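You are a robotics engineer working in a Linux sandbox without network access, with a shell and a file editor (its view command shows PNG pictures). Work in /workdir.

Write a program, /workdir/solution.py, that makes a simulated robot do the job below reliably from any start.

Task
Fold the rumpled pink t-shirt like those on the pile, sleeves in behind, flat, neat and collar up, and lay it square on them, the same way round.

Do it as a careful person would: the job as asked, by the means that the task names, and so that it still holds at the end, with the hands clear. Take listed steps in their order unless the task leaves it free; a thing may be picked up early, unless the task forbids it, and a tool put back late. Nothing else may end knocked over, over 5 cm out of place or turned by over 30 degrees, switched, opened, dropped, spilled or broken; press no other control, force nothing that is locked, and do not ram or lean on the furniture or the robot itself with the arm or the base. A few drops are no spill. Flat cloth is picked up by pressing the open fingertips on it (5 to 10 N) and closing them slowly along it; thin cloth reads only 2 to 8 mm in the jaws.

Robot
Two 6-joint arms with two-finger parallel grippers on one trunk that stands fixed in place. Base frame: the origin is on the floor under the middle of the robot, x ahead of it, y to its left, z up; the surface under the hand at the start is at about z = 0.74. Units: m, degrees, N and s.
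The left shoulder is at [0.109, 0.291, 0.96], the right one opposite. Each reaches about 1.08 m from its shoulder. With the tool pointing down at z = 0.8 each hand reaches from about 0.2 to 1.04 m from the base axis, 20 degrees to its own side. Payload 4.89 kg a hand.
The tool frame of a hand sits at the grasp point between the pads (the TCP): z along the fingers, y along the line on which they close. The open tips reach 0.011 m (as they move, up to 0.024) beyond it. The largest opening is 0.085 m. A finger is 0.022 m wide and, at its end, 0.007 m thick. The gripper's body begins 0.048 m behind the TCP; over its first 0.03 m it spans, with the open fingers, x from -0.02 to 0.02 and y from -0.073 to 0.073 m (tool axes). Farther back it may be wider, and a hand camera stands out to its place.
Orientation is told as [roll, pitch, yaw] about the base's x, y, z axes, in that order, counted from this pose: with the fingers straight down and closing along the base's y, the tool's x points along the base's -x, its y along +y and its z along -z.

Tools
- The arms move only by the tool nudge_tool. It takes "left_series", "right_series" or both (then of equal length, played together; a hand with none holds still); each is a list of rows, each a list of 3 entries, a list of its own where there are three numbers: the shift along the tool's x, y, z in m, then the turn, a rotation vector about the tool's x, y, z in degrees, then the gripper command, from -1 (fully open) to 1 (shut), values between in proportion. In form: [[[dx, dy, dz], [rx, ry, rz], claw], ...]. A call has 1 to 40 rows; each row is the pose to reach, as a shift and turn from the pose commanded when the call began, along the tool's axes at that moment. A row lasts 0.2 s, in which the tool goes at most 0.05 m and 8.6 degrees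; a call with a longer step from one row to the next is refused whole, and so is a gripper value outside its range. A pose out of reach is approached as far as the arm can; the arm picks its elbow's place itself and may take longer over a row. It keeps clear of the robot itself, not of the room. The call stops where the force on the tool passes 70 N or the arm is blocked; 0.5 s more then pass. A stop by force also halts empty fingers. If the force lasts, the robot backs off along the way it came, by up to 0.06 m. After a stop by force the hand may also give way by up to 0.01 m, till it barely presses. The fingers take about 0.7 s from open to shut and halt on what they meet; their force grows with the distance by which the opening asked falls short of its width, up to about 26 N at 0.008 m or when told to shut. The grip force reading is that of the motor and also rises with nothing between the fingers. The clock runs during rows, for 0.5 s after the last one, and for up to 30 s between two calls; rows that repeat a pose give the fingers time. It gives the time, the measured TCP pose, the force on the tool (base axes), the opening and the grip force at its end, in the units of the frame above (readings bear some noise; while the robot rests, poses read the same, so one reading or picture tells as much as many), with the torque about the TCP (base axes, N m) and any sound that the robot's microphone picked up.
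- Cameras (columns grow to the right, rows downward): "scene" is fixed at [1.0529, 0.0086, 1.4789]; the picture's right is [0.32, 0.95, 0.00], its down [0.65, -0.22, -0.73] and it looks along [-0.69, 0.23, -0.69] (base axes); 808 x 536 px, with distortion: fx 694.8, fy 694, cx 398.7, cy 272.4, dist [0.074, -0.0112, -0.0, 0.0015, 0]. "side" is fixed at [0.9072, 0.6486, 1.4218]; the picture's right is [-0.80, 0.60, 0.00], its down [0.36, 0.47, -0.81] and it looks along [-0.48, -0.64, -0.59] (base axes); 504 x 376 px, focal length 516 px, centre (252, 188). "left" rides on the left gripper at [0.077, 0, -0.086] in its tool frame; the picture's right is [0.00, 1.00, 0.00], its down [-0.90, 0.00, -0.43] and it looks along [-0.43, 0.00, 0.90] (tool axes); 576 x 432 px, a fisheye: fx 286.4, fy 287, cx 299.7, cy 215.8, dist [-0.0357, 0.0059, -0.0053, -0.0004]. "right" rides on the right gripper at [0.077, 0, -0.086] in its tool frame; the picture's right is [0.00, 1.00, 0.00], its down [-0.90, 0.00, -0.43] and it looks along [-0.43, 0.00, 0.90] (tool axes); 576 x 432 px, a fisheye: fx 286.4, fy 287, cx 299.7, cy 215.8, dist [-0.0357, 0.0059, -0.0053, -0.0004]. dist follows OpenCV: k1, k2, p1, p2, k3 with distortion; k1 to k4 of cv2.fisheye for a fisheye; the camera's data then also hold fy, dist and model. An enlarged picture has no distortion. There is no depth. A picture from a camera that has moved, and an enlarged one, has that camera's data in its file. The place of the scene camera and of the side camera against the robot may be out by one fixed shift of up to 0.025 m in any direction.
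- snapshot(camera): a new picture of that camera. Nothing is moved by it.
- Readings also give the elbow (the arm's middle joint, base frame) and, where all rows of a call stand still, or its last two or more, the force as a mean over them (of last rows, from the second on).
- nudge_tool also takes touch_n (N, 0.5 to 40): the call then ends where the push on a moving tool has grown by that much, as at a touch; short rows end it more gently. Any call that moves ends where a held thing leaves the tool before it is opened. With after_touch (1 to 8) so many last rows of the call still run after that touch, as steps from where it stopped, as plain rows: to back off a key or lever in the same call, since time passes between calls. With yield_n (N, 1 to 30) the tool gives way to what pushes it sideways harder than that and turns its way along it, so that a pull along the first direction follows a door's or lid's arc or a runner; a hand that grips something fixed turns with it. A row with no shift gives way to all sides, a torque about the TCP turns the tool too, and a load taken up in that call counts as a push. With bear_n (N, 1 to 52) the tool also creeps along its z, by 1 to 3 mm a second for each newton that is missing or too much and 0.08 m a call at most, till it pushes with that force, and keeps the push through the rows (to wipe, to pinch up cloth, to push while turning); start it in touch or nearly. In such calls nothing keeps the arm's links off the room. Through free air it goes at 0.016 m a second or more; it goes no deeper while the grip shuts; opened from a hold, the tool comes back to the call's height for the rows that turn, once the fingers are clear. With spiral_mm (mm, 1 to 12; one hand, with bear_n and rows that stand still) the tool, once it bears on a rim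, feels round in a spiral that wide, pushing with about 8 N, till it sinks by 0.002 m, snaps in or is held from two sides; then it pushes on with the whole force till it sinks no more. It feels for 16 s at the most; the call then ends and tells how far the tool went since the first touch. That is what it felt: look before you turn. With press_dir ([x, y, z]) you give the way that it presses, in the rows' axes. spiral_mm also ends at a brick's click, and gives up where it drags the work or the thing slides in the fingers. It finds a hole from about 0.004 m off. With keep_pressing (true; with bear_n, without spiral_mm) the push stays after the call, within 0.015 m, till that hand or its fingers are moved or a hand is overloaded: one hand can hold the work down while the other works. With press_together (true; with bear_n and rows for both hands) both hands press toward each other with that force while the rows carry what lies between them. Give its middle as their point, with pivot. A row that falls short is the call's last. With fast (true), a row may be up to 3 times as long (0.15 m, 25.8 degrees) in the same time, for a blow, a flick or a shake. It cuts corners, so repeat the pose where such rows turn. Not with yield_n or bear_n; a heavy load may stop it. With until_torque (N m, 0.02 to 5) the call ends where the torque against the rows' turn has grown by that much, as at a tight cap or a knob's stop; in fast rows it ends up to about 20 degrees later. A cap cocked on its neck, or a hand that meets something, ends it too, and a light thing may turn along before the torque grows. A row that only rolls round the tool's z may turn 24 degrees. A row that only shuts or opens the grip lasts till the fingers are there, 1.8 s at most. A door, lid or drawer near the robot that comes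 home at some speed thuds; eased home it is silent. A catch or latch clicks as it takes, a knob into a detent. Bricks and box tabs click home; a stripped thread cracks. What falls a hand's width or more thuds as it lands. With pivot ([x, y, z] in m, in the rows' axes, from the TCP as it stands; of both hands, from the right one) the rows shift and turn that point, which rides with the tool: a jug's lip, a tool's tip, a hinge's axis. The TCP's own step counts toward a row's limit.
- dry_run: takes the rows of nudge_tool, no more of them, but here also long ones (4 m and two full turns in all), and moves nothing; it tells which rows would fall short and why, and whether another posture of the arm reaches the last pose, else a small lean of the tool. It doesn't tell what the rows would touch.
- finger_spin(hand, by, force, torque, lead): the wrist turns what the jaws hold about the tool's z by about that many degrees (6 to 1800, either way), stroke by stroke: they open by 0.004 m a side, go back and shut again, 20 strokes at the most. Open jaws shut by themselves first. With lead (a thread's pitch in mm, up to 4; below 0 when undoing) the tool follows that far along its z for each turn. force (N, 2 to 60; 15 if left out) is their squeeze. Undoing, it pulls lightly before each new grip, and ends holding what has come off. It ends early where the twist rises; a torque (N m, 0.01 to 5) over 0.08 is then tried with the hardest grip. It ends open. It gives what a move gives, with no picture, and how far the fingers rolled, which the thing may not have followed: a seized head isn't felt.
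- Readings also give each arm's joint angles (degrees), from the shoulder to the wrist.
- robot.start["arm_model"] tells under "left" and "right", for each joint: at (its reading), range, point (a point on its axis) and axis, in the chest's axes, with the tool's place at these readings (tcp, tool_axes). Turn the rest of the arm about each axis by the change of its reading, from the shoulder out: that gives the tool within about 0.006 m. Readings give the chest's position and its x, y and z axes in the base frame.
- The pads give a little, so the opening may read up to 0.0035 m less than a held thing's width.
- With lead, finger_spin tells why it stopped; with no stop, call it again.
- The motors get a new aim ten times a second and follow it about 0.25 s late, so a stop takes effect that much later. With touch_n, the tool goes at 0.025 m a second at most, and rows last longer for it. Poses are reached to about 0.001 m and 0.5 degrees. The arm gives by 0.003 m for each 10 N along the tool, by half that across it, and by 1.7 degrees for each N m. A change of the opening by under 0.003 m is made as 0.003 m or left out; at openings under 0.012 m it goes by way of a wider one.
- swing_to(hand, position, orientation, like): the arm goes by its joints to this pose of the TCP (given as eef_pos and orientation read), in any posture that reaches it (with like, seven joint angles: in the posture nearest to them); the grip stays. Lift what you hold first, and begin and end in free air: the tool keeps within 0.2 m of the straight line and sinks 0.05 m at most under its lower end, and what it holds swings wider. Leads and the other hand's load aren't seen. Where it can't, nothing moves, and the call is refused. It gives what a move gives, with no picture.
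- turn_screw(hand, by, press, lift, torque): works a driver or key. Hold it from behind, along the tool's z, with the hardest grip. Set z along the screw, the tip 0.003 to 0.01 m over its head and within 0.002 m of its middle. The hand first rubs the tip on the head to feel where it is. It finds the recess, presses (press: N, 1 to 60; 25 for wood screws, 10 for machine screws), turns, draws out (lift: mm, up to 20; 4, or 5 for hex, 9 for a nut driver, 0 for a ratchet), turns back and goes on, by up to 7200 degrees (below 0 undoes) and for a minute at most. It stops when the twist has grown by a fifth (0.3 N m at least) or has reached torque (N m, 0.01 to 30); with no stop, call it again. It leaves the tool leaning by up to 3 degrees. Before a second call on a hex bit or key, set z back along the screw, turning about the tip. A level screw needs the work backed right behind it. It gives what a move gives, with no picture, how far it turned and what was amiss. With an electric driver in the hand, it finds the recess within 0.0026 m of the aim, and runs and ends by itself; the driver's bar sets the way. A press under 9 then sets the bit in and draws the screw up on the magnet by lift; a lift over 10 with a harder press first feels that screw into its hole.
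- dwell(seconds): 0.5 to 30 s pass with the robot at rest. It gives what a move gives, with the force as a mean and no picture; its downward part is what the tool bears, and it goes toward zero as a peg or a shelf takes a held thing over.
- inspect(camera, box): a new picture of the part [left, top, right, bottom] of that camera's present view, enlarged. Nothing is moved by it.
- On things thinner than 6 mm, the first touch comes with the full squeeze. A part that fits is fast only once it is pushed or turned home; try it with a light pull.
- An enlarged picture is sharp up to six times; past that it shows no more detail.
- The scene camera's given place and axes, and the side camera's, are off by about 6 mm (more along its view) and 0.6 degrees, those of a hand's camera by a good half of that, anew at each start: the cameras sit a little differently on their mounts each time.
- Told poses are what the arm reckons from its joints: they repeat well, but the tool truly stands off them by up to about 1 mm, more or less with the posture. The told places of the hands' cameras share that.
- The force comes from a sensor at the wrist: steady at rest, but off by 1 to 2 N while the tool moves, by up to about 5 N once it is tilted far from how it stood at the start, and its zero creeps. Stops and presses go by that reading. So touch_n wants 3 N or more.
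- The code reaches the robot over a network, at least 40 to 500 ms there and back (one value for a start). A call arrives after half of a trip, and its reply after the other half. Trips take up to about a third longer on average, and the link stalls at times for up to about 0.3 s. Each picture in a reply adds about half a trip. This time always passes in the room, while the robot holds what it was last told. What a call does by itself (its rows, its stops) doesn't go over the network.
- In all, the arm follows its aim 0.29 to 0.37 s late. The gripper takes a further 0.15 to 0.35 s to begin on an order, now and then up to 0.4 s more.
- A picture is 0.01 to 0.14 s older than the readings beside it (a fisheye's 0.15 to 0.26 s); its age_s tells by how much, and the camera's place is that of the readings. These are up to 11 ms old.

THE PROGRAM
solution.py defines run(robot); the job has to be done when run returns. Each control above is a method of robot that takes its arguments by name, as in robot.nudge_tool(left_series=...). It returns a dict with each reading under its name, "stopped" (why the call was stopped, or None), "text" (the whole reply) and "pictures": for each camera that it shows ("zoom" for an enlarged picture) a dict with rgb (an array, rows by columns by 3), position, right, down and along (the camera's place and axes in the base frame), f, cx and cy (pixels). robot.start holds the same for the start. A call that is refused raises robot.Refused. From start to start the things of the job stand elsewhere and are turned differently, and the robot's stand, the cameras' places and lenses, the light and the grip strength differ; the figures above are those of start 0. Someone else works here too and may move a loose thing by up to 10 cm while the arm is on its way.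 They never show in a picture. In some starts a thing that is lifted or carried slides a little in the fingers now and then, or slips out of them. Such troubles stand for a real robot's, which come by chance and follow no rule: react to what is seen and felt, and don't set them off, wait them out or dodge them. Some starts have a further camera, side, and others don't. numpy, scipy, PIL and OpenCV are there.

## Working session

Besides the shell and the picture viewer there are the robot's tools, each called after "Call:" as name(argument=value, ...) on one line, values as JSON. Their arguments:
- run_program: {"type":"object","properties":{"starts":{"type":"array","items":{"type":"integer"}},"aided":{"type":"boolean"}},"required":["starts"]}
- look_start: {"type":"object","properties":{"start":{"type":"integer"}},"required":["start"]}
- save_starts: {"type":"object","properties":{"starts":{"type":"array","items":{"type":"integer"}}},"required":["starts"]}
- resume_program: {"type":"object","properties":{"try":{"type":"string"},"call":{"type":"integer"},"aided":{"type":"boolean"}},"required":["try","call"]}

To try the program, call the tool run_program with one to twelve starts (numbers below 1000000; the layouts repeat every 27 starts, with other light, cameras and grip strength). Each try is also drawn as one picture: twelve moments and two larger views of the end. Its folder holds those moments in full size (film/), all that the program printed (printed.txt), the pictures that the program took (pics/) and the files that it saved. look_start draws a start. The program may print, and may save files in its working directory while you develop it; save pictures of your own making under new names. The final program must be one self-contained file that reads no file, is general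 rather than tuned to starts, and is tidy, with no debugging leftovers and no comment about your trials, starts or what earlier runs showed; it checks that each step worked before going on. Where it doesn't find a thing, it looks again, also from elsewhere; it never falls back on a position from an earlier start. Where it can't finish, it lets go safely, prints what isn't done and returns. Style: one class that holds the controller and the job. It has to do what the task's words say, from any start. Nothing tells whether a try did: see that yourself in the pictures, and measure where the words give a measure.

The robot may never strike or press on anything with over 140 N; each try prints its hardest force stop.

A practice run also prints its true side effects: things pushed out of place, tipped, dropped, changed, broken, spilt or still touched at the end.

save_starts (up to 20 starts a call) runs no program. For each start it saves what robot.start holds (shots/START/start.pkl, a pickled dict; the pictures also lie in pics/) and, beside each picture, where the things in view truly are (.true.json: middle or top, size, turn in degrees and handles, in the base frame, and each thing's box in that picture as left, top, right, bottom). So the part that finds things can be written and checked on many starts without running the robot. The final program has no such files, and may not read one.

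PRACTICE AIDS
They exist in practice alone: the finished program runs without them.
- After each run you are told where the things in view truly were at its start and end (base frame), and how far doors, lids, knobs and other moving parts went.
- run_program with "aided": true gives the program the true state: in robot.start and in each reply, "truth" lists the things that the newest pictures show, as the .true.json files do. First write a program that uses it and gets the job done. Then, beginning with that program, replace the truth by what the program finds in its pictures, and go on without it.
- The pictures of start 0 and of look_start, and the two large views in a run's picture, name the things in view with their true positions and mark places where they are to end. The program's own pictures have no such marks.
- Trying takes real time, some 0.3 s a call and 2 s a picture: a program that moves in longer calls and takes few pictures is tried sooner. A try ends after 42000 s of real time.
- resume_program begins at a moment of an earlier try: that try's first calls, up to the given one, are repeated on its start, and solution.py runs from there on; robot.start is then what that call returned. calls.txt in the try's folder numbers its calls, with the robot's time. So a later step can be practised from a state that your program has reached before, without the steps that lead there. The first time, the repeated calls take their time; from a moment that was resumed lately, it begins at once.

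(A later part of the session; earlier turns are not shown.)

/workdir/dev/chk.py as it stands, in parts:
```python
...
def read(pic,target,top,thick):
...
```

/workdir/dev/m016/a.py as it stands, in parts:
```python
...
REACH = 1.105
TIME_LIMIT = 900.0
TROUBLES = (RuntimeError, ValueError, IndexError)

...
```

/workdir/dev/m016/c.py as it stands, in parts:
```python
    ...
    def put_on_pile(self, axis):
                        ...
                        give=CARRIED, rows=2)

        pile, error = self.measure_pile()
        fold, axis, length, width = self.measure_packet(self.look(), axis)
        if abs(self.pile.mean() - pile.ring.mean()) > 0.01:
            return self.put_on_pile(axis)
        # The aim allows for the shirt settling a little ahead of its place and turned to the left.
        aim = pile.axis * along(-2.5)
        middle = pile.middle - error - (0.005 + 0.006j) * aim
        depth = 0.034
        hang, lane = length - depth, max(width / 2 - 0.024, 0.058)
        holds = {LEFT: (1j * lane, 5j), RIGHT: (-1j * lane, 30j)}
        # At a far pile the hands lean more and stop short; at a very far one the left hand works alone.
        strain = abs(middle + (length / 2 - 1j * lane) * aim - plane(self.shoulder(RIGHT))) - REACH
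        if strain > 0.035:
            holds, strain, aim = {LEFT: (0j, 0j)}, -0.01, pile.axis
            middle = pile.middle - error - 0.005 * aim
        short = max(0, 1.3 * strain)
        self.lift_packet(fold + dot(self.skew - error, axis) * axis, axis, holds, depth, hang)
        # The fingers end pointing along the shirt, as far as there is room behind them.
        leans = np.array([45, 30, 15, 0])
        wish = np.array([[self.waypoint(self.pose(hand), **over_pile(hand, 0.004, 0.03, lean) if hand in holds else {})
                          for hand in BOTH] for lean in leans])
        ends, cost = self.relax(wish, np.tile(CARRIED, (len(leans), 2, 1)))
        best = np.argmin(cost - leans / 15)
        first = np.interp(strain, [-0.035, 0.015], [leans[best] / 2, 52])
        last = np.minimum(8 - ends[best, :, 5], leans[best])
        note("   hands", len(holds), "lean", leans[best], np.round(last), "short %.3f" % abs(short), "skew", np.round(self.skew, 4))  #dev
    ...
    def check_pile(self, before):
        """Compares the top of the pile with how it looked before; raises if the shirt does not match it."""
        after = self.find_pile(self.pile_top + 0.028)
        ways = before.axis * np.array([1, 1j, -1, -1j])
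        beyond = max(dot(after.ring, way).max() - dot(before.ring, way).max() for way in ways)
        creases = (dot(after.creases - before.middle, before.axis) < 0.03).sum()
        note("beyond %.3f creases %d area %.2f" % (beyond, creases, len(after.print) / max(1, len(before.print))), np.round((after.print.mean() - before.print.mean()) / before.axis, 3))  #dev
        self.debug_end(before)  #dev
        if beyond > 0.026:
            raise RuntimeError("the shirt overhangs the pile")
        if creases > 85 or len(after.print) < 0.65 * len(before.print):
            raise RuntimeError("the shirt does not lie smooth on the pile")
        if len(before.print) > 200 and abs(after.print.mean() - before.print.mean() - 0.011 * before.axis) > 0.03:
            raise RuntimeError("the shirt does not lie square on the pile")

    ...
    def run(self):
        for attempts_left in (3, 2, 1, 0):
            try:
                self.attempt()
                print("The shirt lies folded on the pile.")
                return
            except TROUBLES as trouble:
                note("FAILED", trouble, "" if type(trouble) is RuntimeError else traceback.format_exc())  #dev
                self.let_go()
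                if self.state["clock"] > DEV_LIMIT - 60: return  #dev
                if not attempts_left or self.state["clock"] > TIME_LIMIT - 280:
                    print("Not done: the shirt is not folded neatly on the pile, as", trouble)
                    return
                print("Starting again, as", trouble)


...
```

View /workdir/pics/a.png

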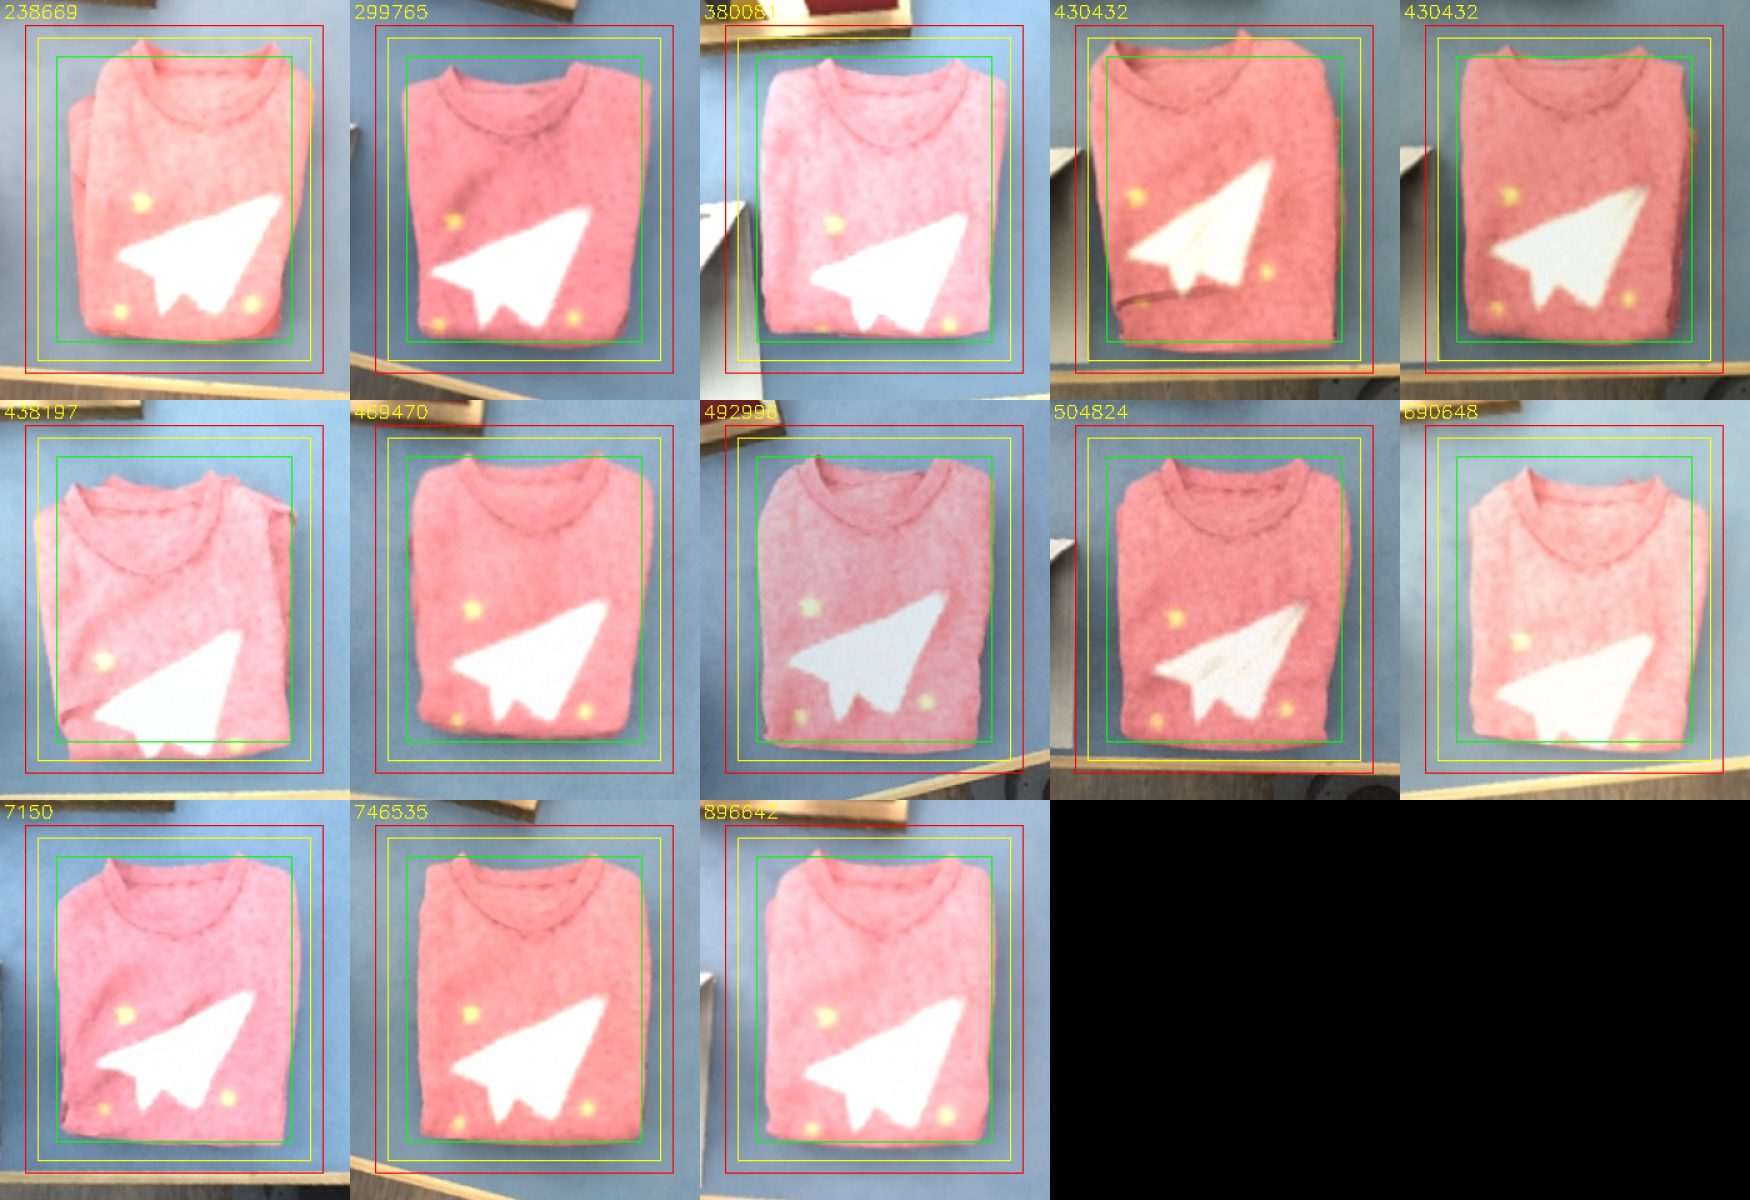

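View /workdir/runs/016_start430432/film.png

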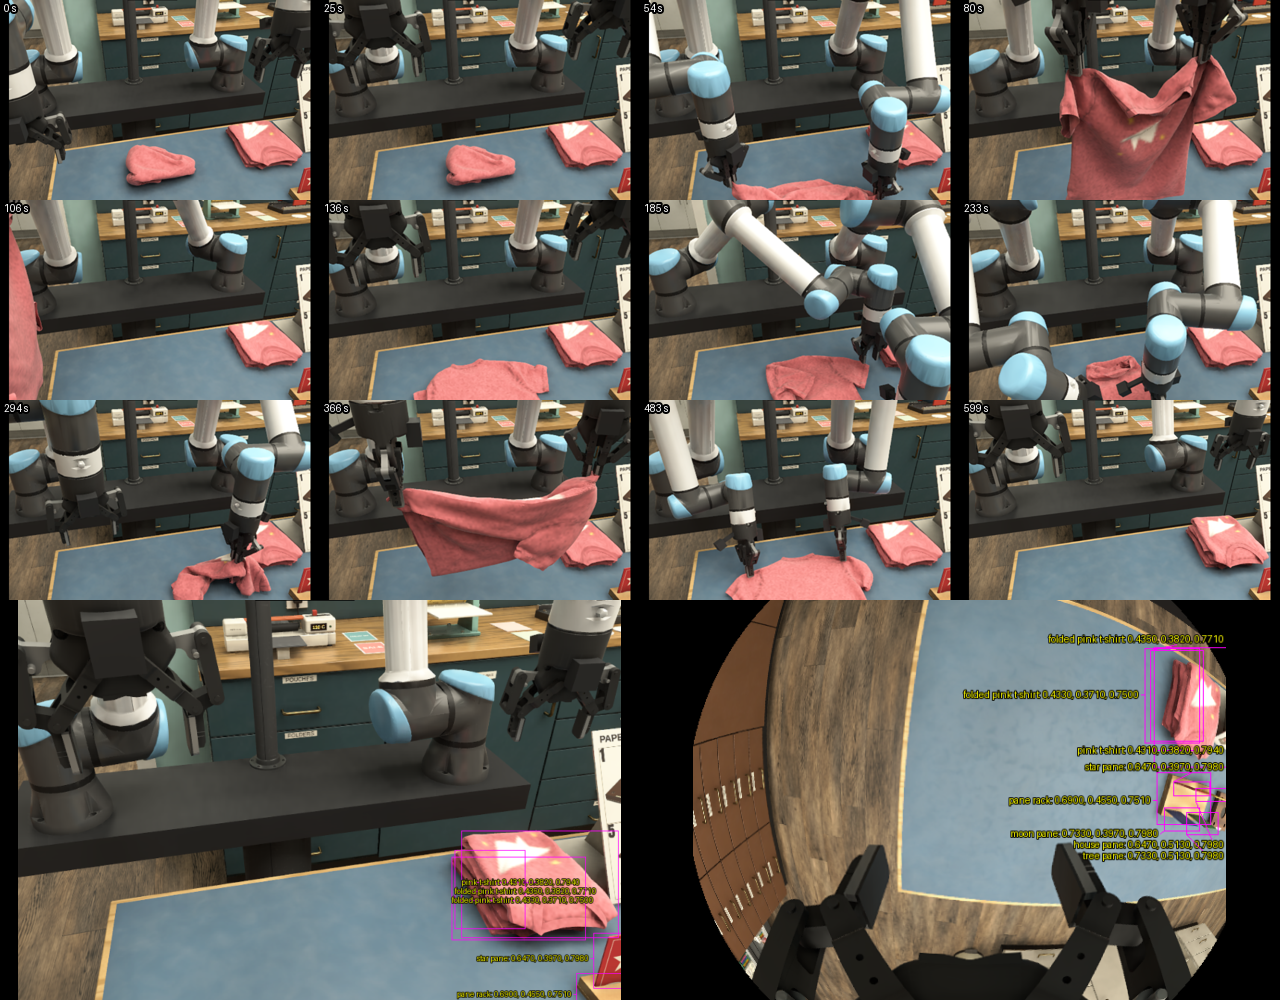

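```bash
cd /workdir && export OMP_NUM_THREADS=1 OPENBLAS_NUM_THREADS=1; python3 - <<'E'
def sub(f,a,b):
    s=open(f).read(); assert s.count(a)==1,(f,a,s.count(a)); open(f,'w').write(s.replace(a,b))
C='dev/m/c.py'
sub(C,"(0.005 + 0.006j) * aim","(0.005 + 0.005j) * aim")
sub(C,"""        short = max(0, 1.3 * strain)
""","""        short = max(0, 1.3 * strain)
        middle += np.interp(strain, [-0.035, 0.015], [-0.003, 0.003]) * aim
""")
sub(C,"""        if beyond > 0.026:
""","""        # While there is time to start again, less overhang is accepted than the job allows.
        if beyond > np.interp(self.state["clock"], [TIME_LIMIT / 2, TIME_LIMIT - ATTEMPT_TIME], [0.017, 0.025]):
""")
sub(C,'self.state["clock"] > TIME_LIMIT - 280:','self.state["clock"] > TIME_LIMIT - ATTEMPT_TIME:')
sub('dev/m/a.py',"TIME_LIMIT = 900.0\n","TIME_LIMIT, ATTEMPT_TIME = 900.0, 280.0\n")
E
./mk.sh; (python3 dev/fake3.py 0 1 2 3 4 5 6 7 8 9 10 11 12 13 > /tmp/f1.txt 2>&1 &) ; python3 dev/fake3.py 14 15 16 17 18 19 20 21 22 23 24 25 26 > /tmp/f2.txt 2>&1; sleep 35; cat /tmp/f1.txt /tmp/f2.txt | grep -c "lies folded"; cat /tmp/f1.txt /tmp/f2.txt | grep -v "lies folded\|clock"; python3 dev/devs.py /tmp/fake/{0..26} | grep -o "^[0-9]* \|[a-z_/]*put_on_pile[^;]*\|release[^;]*\|hands[^;]*" | tr '\n' ' '; cp dev/final_016.py solution.py; for n in 492996 299765 380081; do echo; echo $n; wc -l < runs/016_start$n/calls.txt; done; head -5 runs/016_start492996/calls.txt | cut -c1-200
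```

```text
27
0  1  2  3  4  5  6  7  8  9  10  11  12  13  14  15  hands 2 lean 45 [44. 45.] short 0.012 skew 0j 16  17  18  19  20  21  hands 2 lean 45 [45. 45.] short 0.010 skew 0j 22  23  hands 2 lean 45 [45. 45.] short 0.013 skew 0j 24  25  26  
492996
134

299765
126

380081
125
1 1.9 s nudge_tool
2 2.2 s snapshot
3 2.6 s snapshot
4 5.6 s nudge_tool
5 8.5 s nudge_tool
```

```bash
cd /workdir; cat mk.sh; ls dev; diff <(cat dev/final_016.py) solution.py && echo same; wc -l solution.py
```

```text
#!/bin/bash
# mk.sh [final]
cd /workdir/dev/m
if [ "$1" = final ]; then cat a.py b.py c.py | grep -v '#dev$' > /workdir/solution.py; else cat a.py b.py c.py dbg.py "$@" > /workdir/solution.py; fi
after.py
cal.py
chk.py
chk2.py
core.py
devs.py
e1.py
e2.py
e3.py
e4.py
fake.py
fake2.py
fake3.py
fin.py
fin2.py
fin3.py
final_016.py
fit.py
geo.py
hang.py
hi.py
hi2.py
ids.txt
land.py
last.py
lib.py
m
m011
m012
m013
m014
m015
m016
mont.py
near.py
neck.py
p1.py
p2.py
p3.py
proj.py
reach.py
reg.py
reg2.py
sc.py
score.py
sol_011.py
sol_012.py
sol_013.py
sol_014.py
sol_015.py
sol_016dev.py
st.py
stages.py
t1.py
t10.py
t2.py
t3.py
t4.py
t5.py
t6.py
t7.py
t8.py
t9.py
whites.py
same
1261 solution.py
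```

```bash
cd /workdir; ./mk.sh final; cp solution.py dev/final_017.py; diff dev/final_016.py dev/final_017.py; awk 'length>120' solution.py; python3 -m py_compile solution.py && echo ok; grep -n "note(\|debug\|imwrite\|open(" solution.py
```

```text
27c27
< TIME_LIMIT = 900.0
---
> TIME_LIMIT, ATTEMPT_TIME = 900.0, 280.0
1157c1157
<         middle = pile.middle - error - (0.005 + 0.006j) * aim
---
>         middle = pile.middle - error - (0.005 + 0.005j) * aim
1166a1167
>         middle += np.interp(strain, [-0.035, 0.015], [-0.003, 0.003]) * aim
1212c1213,1214
<         if beyond > 0.026:
---
>         # While there is time to start again, less overhang is accepted than the job allows.
>         if beyond > np.interp(self.state["clock"], [TIME_LIMIT / 2, TIME_LIMIT - ATTEMPT_TIME], [0.017, 0.025]):
1254c1256
<                 if not attempts_left or self.state["clock"] > TIME_LIMIT - 280:
---
>                 if not attempts_left or self.state["clock"] > TIME_LIMIT - ATTEMPT_TIME:
ok
```

```bash
cd /workdir; sed -n 1,430p solution.py
```

```text
"""Spreads a rumpled t-shirt, folds it and lays it on the pile of folded ones.

The shirt is strung out from hand to hand until it is held by two corners, then lifted by its shoulders and
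by its hem until it lies flat, face down, with its collar toward the robot. Both sides are folded in, the hem
is folded up to the collar, and the packet is turned over onto the pile with both hands.

Work is done in the table's frame: u runs away from the robot, v to the left, both from the near right corner.
Points and directions on the table are complex numbers u + iv. The pose of a hand is a row of seven numbers:
u and v of the middle of its fingertips, their height over the table, yaw, pitch, roll and the opening.
"""
from contextlib import suppress
from itertools import product
from types import SimpleNamespace

import cv2
import numpy as np
from scipy import linalg, ndimage
from scipy.spatial.transform import Rotation

LEFT, RIGHT = BOTH = (0, 1)
NAMES = ("left", "right")
SIDE = (1, -1)
DOWN = np.diag([-1.0, 1.0, -1.0])
CAMERA = np.array([0.077, 0.0, -0.086])
OPEN = 0.085
REACH = 1.105
TIME_LIMIT, ATTEMPT_TIME = 900.0, 280.0
TROUBLES = (RuntimeError, ValueError, IndexError)

# How far each number of a pose may give way to keep the arms in reach and clear of things.
FREE = np.array([0.05, 0.05, 0.05, 40, 25, 25])
AIMED = np.array([0.02, 0.02, 0.01, 5, 3, 5])
HELD = np.array([0.002, 0.002, 0.001, 25, 20, 20])
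CARRIED = np.array([0.002, 0.002, 0.001, 10, 8, 30])
PINCH = np.array([0.0003, 0.0003, 0.0001, 18, 20, 5])
CLOSING = np.array([0.0001, 0.0001, 0.00005, 0.1, 5, 0.1])
FIXED = np.array([0.0001, 0.0001, 0.00005, 0.1, 0.1, 0.1])

# Half of the shirt's pattern: across from its middle (real), up from its hem (imaginary).
HEM, ARMPIT, CUFF, TIP = 0.152 + 0j, 0.152 + 0.252j, 0.196 + 0.236j, 0.243 + 0.314j
SHOULDER, COLLAR, NECK = 0.145 + 0.380j, 0.054 + 0.428j, 0.415j
MIDDLE, PRINT = 0.22j, 0.25j
FOLDED_WIDTH, FOLDED_LENGTH = 0.186, 0.226
# The side creases taper toward the hem, which lies underneath and must not peep out.
HEM_CREASE, TOP_CREASE = 0.077 + 0j, 0.089 + 0.35j


def along(angle):
    return np.exp(1j * np.radians(angle))


def bearing(z):
    return np.degrees(np.angle(z))


def unit(z):
    return z / max(abs(z), 1e-9)


def dot(a, b):
    return np.real(a * np.conj(b))


def wrap(angle, period=360.0):
    return (angle + period / 2) % period - period / 2


def plane(p):
    return p[..., 0] + 1j * p[..., 1]


def raised(z, height):
    return np.stack(np.broadcast_arrays(np.real(z), np.imag(z), height), -1)


def mirrored(z, side):
    return side * np.real(z) + 1j * np.imag(z)


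def extreme(points, direction):
    return points[np.argmax(dot(points, direction))]


def resample(ring, count):
    ring = np.r_[ring, ring[:1]]
    run = np.r_[0, np.cumsum(abs(np.diff(ring)))]
    return np.interp(np.linspace(0, run[-1], count, endpoint=False), run, ring)


# ---- The arms

def tip_length(opening):
    """How far the fingertips stand out beyond the TCP."""
    return 0.011 + 0.057 * (np.sqrt(1 - (opening / 0.114 - 0.1045) ** 2) - 0.766)


def tool_pose(q):
    """TCP position and tool axes of poses."""
    angles = q[..., [3, 5, 4]].reshape(-1, 3) * [1, 1, -1]
    axes = (Rotation.from_euler("ZXY", angles, degrees=True).as_matrix() @ DOWN).reshape(q.shape[:-1] + (3, 3))
    p = q[..., :3] - tip_length(q[..., 6:]) * axes[..., 2]
    p[..., 2] += 0.011 * abs(axes[..., 2, 0]) + (q[..., 6] / 2 + 0.007) * abs(axes[..., 2, 1])
    return p, axes


def arm_model(side, shoulder, q):
    """Balls that fill the arm at these poses (fingers first), their radii, and the room left in its joints."""
    def chain(a, b, count):
        return a[..., None, :] + np.linspace(0, 1, count)[:, None] * (b - a)[..., None, :]

    p, axes = tool_pose(q)
    x, y, z = np.moveaxis(axes, -1, 0)
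    wrist = p - 0.242 * z
    out = plane(wrist - shoulder)
    heading = np.angle(out) + side * np.arcsin(0.134 / np.maximum(abs(out), 0.135))
    ahead, across = raised(np.exp(1j * heading), 0.0), raised(1j * np.exp(1j * heading), 0.0)
    link = np.cross(z, across)
    bend = np.linalg.norm(link, axis=-1)
    link /= bend[..., None] + 1e-9
    outer = wrist - 0.1 * link
    inner = outer + 0.134 * side * across
    span = np.linalg.norm(inner - shoulder, axis=-1, keepdims=True)
    line = (inner - shoulder) / span
    part = (span ** 2 + 0.425 ** 2 - 0.392 ** 2) / (2 * span)
    elbow = shoulder + part * line + np.sqrt(np.maximum(0.425 ** 2 - part ** 2, 1e-4)) * np.cross(line, across)
    twist = np.degrees(heading) - q[..., 3]
    twist += wrap(np.degrees(np.arctan2((y * link).sum(-1), -(x * link).sum(-1))) - twist)
    half, inward = q[..., 6:] / 2, -side * across
    tips, knuckles = p + (tip_length(2 * half) - 0.012) * z, p - 0.058 * z
    parts = [(tips - half * y, tips + half * y, 2, 0.012),
             (p - 0.015 * z - (half + 0.012) * y, p - 0.015 * z + (half + 0.012) * y, 2, 0.016),
             (knuckles - (0.04 + half / 4) * y, knuckles + (0.04 + half / 4) * y, 2, 0.022),
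             (p + 0.079 * x - 0.098 * z, p + 0.045 * x - 0.115 * z, 2, 0.024),
             (p - 0.036 * x - 0.072 * z, p - 0.036 * x - 0.1 * z, 2, 0.021),
             (p - 0.09 * z, wrist - 0.04 * z, 6, 0.042),
             (wrist - 0.05 * link, outer - 0.04 * link, 3, 0.042),
             (outer - 0.045 * inward, inner - 0.03 * inward, 4, 0.042),
             (0.87 * inner + 0.13 * elbow, 0.13 * inner + 0.87 * elbow, 7, 0.055),
             (elbow - 0.02 * inward, elbow + 0.16 * inward, 3, 0.076),
             (shoulder + 0.138 * inward, 0.15 * shoulder + 0.85 * elbow + 0.138 * inward, 6, 0.081)]
    balls = np.concatenate([chain(a, b, count) for a, b, count, _ in parts], -2)
    radii = np.concatenate([np.full(count, radius) for _, _, count, radius in parts])
    joints = [0.812 - span[..., 0], span[..., 0] - 0.16, ((inner - shoulder) * ahead).sum(-1) - 0.04,
              0.002 * (170 - abs(twist)), 0.1 * (bend - 0.35)]
    return balls, radii, joints


def least(gaps):
    """A smooth minimum over the last axis."""
    low = gaps.min(-1)
    return low - 0.002 * np.log(np.exp(np.maximum((low[..., None] - gaps) / 0.002, -20)).sum(-1))


def gap_between(a, a_radii, b, b_radii):
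    squares = (a * a).sum(-1)[..., None] + (b * b).sum(-1)[..., None, :] - 2 * a @ np.swapaxes(b, -1, -2)
    return least((np.sqrt(np.maximum(squares, 1e-9)) - b_radii).min(-1) - a_radii)


def gap_to_box(balls, radii, low, high, height):
    beyond = np.maximum(raised(low, -1.0) - balls, balls - raised(high, height))
    return least(np.linalg.norm(np.maximum(beyond, 0), axis=-1) + np.minimum(beyond.max(-1), 0) - radii)


# ---- Pictures

def make_grid(low, high, cell):
    u, v = np.mgrid[low.real:high.real:cell, low.imag:high.imag:cell]
    return SimpleNamespace(low=low, cell=cell, at=u + 1j * v)


def fill(grid, polygon):
    z = (polygon - grid.low) * 16 / grid.cell
    mask = np.zeros(grid.at.shape, "u1")
    return cv2.fillPoly(mask, [np.round(np.c_[z.imag, z.real]).astype("i4")], 1, shift=4) > 0


def lookup(grid, field, z):
    i = np.clip(((z.real - grid.low.real) / grid.cell + 0.5).astype("i4"), 0, field.shape[0] - 1)
    j = np.clip(((z.imag - grid.low.imag) / grid.cell + 0.5).astype("i4"), 0, field.shape[1] - 1)
    return field[i, j]


def outline(grid, mask):
    ring = max(cv2.findContours(mask.astype("u1"), cv2.RETR_EXTERNAL, cv2.CHAIN_APPROX_NONE)[0], key=len)
    return grid.at[ring[:, 0, 1], ring[:, 0, 0]]


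def hull(points):
    return plane(cv2.convexHull(np.c_[points.real, points.imag].astype("f4"))[:, 0].astype(float))


def outside(grid, mask):
    return (ndimage.distance_transform_edt(~mask) * grid.cell).astype("f4")


def morph(mask, operation, radius):
    disc = cv2.getStructuringElement(cv2.MORPH_ELLIPSE, (2 * radius + 1, 2 * radius + 1))
    return cv2.morphologyEx(mask.astype("u1"), operation, disc) > 0


def opened(mask, radius):
    return morph(mask, cv2.MORPH_OPEN, radius)


def grown(mask, radius):
    return morph(mask, cv2.MORPH_DILATE, radius)


def shrunk(mask, radius):
    return morph(mask, cv2.MORPH_ERODE, radius)


def solid(mask, radius):
    return ndimage.binary_fill_holes(opened(morph(mask, cv2.MORPH_CLOSE, radius), radius))


def blobs(mask, smallest):
    """The connected parts of a mask, largest first."""
    labels, _ = ndimage.label(mask)
    sizes = np.bincount(labels.ravel())[1:]
    return [labels == i + 1 for i in np.argsort(-sizes) if sizes[i] >= smallest]


def best_shift(fixed, moved, most):
    """The shift, in cells, that lays one picture best on another."""
    score = cv2.matchTemplate(np.pad(fixed.astype("f4"), most), moved.astype("f4"), cv2.TM_CCORR)
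    shifts = plane(np.moveaxis(np.indices(score.shape), 0, -1) - most)
    return shifts.flat[np.argmax(score - 2 * abs(shifts))]


def top_view(pic, points, height):
    """What the fisheye picture shows at these points of a level plane; black where it shows nothing."""
    ray = raised(points, height) - pic["position"]
    off = ray @ pic["right"] + 1j * (ray @ pic["down"])
    angle = np.arctan2(abs(off), ray @ pic["along"])
    off *= angle * np.polyval([*pic["dist"][::-1], 1.0], angle ** 2) / np.maximum(abs(off), 1e-9)
    cols = np.where(angle < 1.0, pic["cx"] + pic["f"] * off.real, -9.0)
    rows = pic["cy"] + pic["fy"] * off.imag
    return cv2.remap(pic["rgb"], cols.astype("f4"), rows.astype("f4"), cv2.INTER_LINEAR)


def colours(pic, points, height):
    """Masks of the table's blue, the shirts' pink and their print's white."""
    r, g, b = np.moveaxis(cv2.GaussianBlur(top_view(pic, points, height).astype("f4"), (0, 0), 0.7), -1, 0)
    blue = (b - r > 0.05 * b + 2) & (g > r) & (b > 60) & (r > 0.35 * b)
    # The table serves as the measure of the light: the print is lighter and paler, even where it looks bluish or grey.
    table = np.median([r[blue], g[blue], b[blue]], 1) if blue.any() else (150, 175, 200)
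    blue &= (r < 1.35 * table[0]) | (r * table[2] < 1.12 * b * table[0])
    vivid = (r - g > 0.22 * r) | ((r > 200) & (r - g > 12) & (b > g - 8))
    pink = vivid & (r > 70) & (g > 0.3 * r) & (b > 0.86 * g) & (r > b)
    white = (np.minimum(np.minimum(r, g), b) > min(185, 1.3 * table[1])) & (b > g - 22) & ~blue & ~pink
    return np.array([blue, pink, white])


def read_pile(pic, guess, top):
    """The pile's outline, middle, the way its collars point, and the points of its print and its creases; or None."""
    grid = make_grid(guess - 0.28 - 0.28j, guess + 0.28 + 0.28j, 0.002)
    parts = blobs(opened(solid(colours(pic, grid.at, top - 0.014)[1], 2), 4), 6000)
    if not parts:
        return None
    mask = min(parts, key=lambda part: abs(grid.at[part].mean() - guess))
    ring = hull(grid.at[mask])
    (u, v), (a, b), angle = cv2.minAreaRect(np.c_[ring.real, ring.imag].astype("f4"))
    middle, axis = complex(u, v), along(wrap(angle + 90 * (b > a), 180))
    _, pink, white = colours(pic, grid.at, top)
    marks = grid.at[opened(white & fill(grid, ring), 2)]
    if len(marks) > 200 and dot(marks.mean() - middle, axis) > 0.02:
        axis = -axis
    plain = ~grown(opened(~pink, 1), 3)
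    shade = cv2.GaussianBlur(top_view(pic, grid.at, top)[..., 1].astype("f4"), (0, 0), 1)
    shade[~plain] = np.median(shade[plain & mask])
    dark = shade < 0.8 * cv2.morphologyEx(shade, cv2.MORPH_CLOSE, np.ones((9, 9)))
    return SimpleNamespace(ring=ring, middle=middle, axis=axis, print=marks,
                           creases=grid.at[dark & shrunk(plain, 1) & shrunk(mask, 8)])


def rim_at(view, point):
    """The point of the shirt's outline nearest to a point, and the outward direction there."""
    edge = view.ring[np.argmin(abs(view.ring - point))]
    return edge, unit(edge - view.cloth[abs(view.cloth - edge) < 0.025].mean())


def corner_at(view, point, outward):
    """The corner of the shirt's outline near a point."""
    edge, _ = rim_at(view, point)
    return rim_at(view, extreme(view.ring[abs(view.ring - edge) < 0.035], outward))


# ---- The shirt's pattern
# A lay tells how the pattern lies on the table: u, v, turn, then a normal's angle and an offset for each fold.

def whole(*half):
    return np.r_[half, mirrored(np.array(half), -1)[::-1]]


def make_pattern():
    grid = make_grid(-0.6 - 0.4j, 0.6 + 0.8j, 0.003)
    off_cloth = outside(grid, fill(grid, whole(HEM, ARMPIT, CUFF, TIP, SHOULDER, COLLAR, NECK)))
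    from_armhole = abs(mirrored(grid.at, np.sign(grid.at.real)) - (ARMPIT + SHOULDER) / 2)
    body = resample(whole(HEM, ARMPIT, SHOULDER, COLLAR, NECK), 70)
    sleeves = whole(*resample(np.array([ARMPIT, CUFF, TIP, SHOULDER]), 14)[1:-4])
    weights = np.r_[np.ones(len(body)), np.full(len(sleeves), 0.35)]
    return SimpleNamespace(grid=grid, off_cloth=off_cloth, rim=np.r_[body, sleeves],
                           weights=(weights / weights.sum()).astype("f4"),
                           off_reach=np.minimum(off_cloth, 0.008 + np.maximum(from_armhole - 0.125, 0)).astype("f4"))


PATTERN = make_pattern()


def creases(lays):
    return [(np.exp(1j * lays[:, k:k + 1]).astype("c8"), lays[:, k + 1:k + 2].astype("f4"))
            for k in range(3, lays.shape[1], 2)]


def laid(lays, points):
    """Where points of the pattern lie on the table."""
    z = (np.asarray(points) - MIDDLE).astype("c8")[None]
    for normal, offset in creases(lays):
        z = z - 2 * normal * np.maximum(dot(z, normal) - offset, 0)
    return z * np.exp(1j * lays[:, 2:3]).astype("c8") + plane(lays).astype("c8")[:, None]


def layers(lays, points):
    """The points of the pattern at points of the table, layer by layer, each with how far it is beyond a fold."""
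    z = (points.astype("c8") - plane(lays).astype("c8")[:, None]) * np.exp(-1j * lays[:, 2:3]).astype("c8")
    found = [(z, np.float32(0))]
    for normal, offset in creases(lays)[::-1]:
        unfolded = []
        for z, beyond in found:
            over = dot(z, normal) - offset
            unfolded += [(z, np.maximum(beyond, over)), (z - 2 * normal * over, np.maximum(beyond, over))]
        found = unfolded
    return [(z + np.complex64(MIDDLE), beyond) for z, beyond in found]


def fit_pattern(view, folds):
    """The misfit and the lay with so many folds that explains the shirt's outline best."""
    def misfit(lays):
        over = np.minimum(lookup(view.grid, off_shirt, laid(lays, PATTERN.rim)), 0.05)
        bare = [np.maximum(lookup(PATTERN.grid, PATTERN.off_reach, z), beyond) for z, beyond in layers(lays, rim)]
        return np.sqrt(over ** 2 @ PATTERN.weights + 2 * (np.minimum(np.min(bare, 0), 0.05) ** 2).mean(1))

    off_shirt, rim = outside(view.grid, view.mask), resample(view.ring, 90)
    rng = np.random.default_rng(folds)
    lays = rng.random(((600, 6000, 14000)[folds], 3 + 2 * folds)) * ([0, 0, 2 * np.pi] + [2 * np.pi, 0.2] * folds)
    z = laid(lays, PATTERN.rim)
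    for axis, part in enumerate((np.real, np.imag)):
        lays[:, axis] = (part(rim).max() + part(rim).min() - part(z).max(1) - part(z).min(1)) / 2
    cost = misfit(lays)
    scale = np.array([0.01, 0.01, 0.07] + [0.1, 0.012] * folds)
    for count, rounds, tries, step in ((288, 8, 10, 1.3), (48, 10, 24, 0.7), (12, 14, 40, 0.3)):
        best = np.argsort(cost)[:count]
        lays, cost = lays[best], cost[best]
        for _ in range(rounds):
            nudge = rng.normal(size=(count, tries, len(scale))) * rng.uniform(0.1, 1, (count, tries, 1))
            near = np.concatenate([lays[:, None], lays[:, None] + step * scale * nudge], 1)
            costs = misfit(near.reshape(-1, len(scale))).reshape(count, -1)
            lays, cost = near[np.arange(count), costs.argmin(1)], costs.min(1)
    return cost.min(), lays[[cost.argmin()]]


def find_handle(view, lay, side, start, end, ideal):
    """The best place to take one half of the shirt along an edge of its pattern."""
    inward = unit(1j * (end - start))
    inward *= np.sign(dot(inward, MIDDLE - start))
    found = []
    for point in np.linspace(start, end, 16):
        spot, inner, nearer = laid(lay, mirrored(point + np.array([0, 0.01 * inward, 0.01 * inward - 0.02]), side))[0]
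        edge, out = corner_at(view, spot, rim_at(view, spot)[1]) if point == HEM else rim_at(view, spot)
        foreign = 0.0
        for z, beyond in layers(lay, edge - 0.012 * out + 0.015 * np.array([0, 1, -1, 1j, -1j])):
            there = (lookup(PATTERN.grid, PATTERN.off_cloth, z) < 0.004) & (beyond < 0.004)
            foreign = max(foreign, np.max(abs(z - mirrored(point, side)) * there))
        off = abs(edge - spot) - (0.025 if point == HEM else 0.012)
        cost = abs(point.real - ideal) + 3 * max(0, off) + 3 * max(0, foreign - 0.06)
        cost += min((edge - 0.01 * out).real, (edge - 0.01 * out).imag) < 0
        found.append(SimpleNamespace(cost=cost, point=mirrored(point, side), edge=edge, out=out,
                                     inward=unit(nearer - inner)))
    return min(found, key=lambda handle: handle.cost)


def flat_frame(view, lay):
    """Origin and across direction of the pattern of a shirt that lies open, and its worst flaw (1 is tolerable)."""
    across = np.exp(1j * lay[0, 2])
    origin = plane(lay)[0] - MIDDLE * across
    ring = (view.ring - origin) / across
    top = ring[(ring.imag > 0.34) & (abs(ring.real) < 0.12)]
    if len(top) < 20:
        return origin, across, np.inf
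    profile = np.array([NECK, NECK + 0.03, COLLAR, SHOULDER, TIP])
    shifts = np.arange(-0.03, 0.03, 0.001)
    rise = top.imag - np.interp(abs(top.real - shifts[:, None]), profile.real, profile.imag)
    best = np.argmin(rise.std(1))
    neck = NECK + shifts[best] + 1j * rise[best].mean()
    hem = (extreme(ring, 1 - 1j) + extreme(ring, -1 - 1j)) / 2
    origin, across = origin + neck * across, across * unit(neck - hem) / 1j
    origin -= NECK * across
    flaws = [rise[best].std() / 0.007, abs(abs(neck - hem) - NECK.imag + 0.004) / 0.022]
    for side in SIDE:
        half = mirrored((view.ring - origin) / across, side)
        seam = half[(half.real > 0.06) & (abs(half.imag - 0.13) < 0.07)]
        sleeve = half[abs(half.imag - 0.29) < 0.07]
        flaws += [abs(seam.real - HEM.real).max(initial=0) / 0.017, abs(extreme(half, 1 - 1j) - HEM) / 0.028,
                  abs(half - SHOULDER).min() / 0.015, (0.21 - sleeve.real.max(initial=0)) / 0.03]
    return origin, across, max(flaws)


class ShirtFolder:
    """Controls the robot and does the job. A step that fails raises RuntimeError."""

    def __init__(self, robot):
        self.robot, self.state = robot, robot.start
        self.origin, self.axes = np.array([0.0, 0.0, 0.74]), np.eye(3)
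        self.level = np.zeros(2)
        self.opening = [OPEN, OPEN]
        self.grid = make_grid(-0.08 - 0.08j, 0.78 + 0.86j, 0.002)
        self.neighbours, self.pile, self.pile_top = [], None, 0.042
        self.near = self.mid = self.centre = self.span = 0.0
        self.bare, self.skew, self.been_over_pile = None, 0j, False

    # ---- Readings

    def local(self, point):
        return (np.asarray(point, float) - self.origin) @ self.axes

    @property
    def forward(self):
        return plane(self.axes[0])
```

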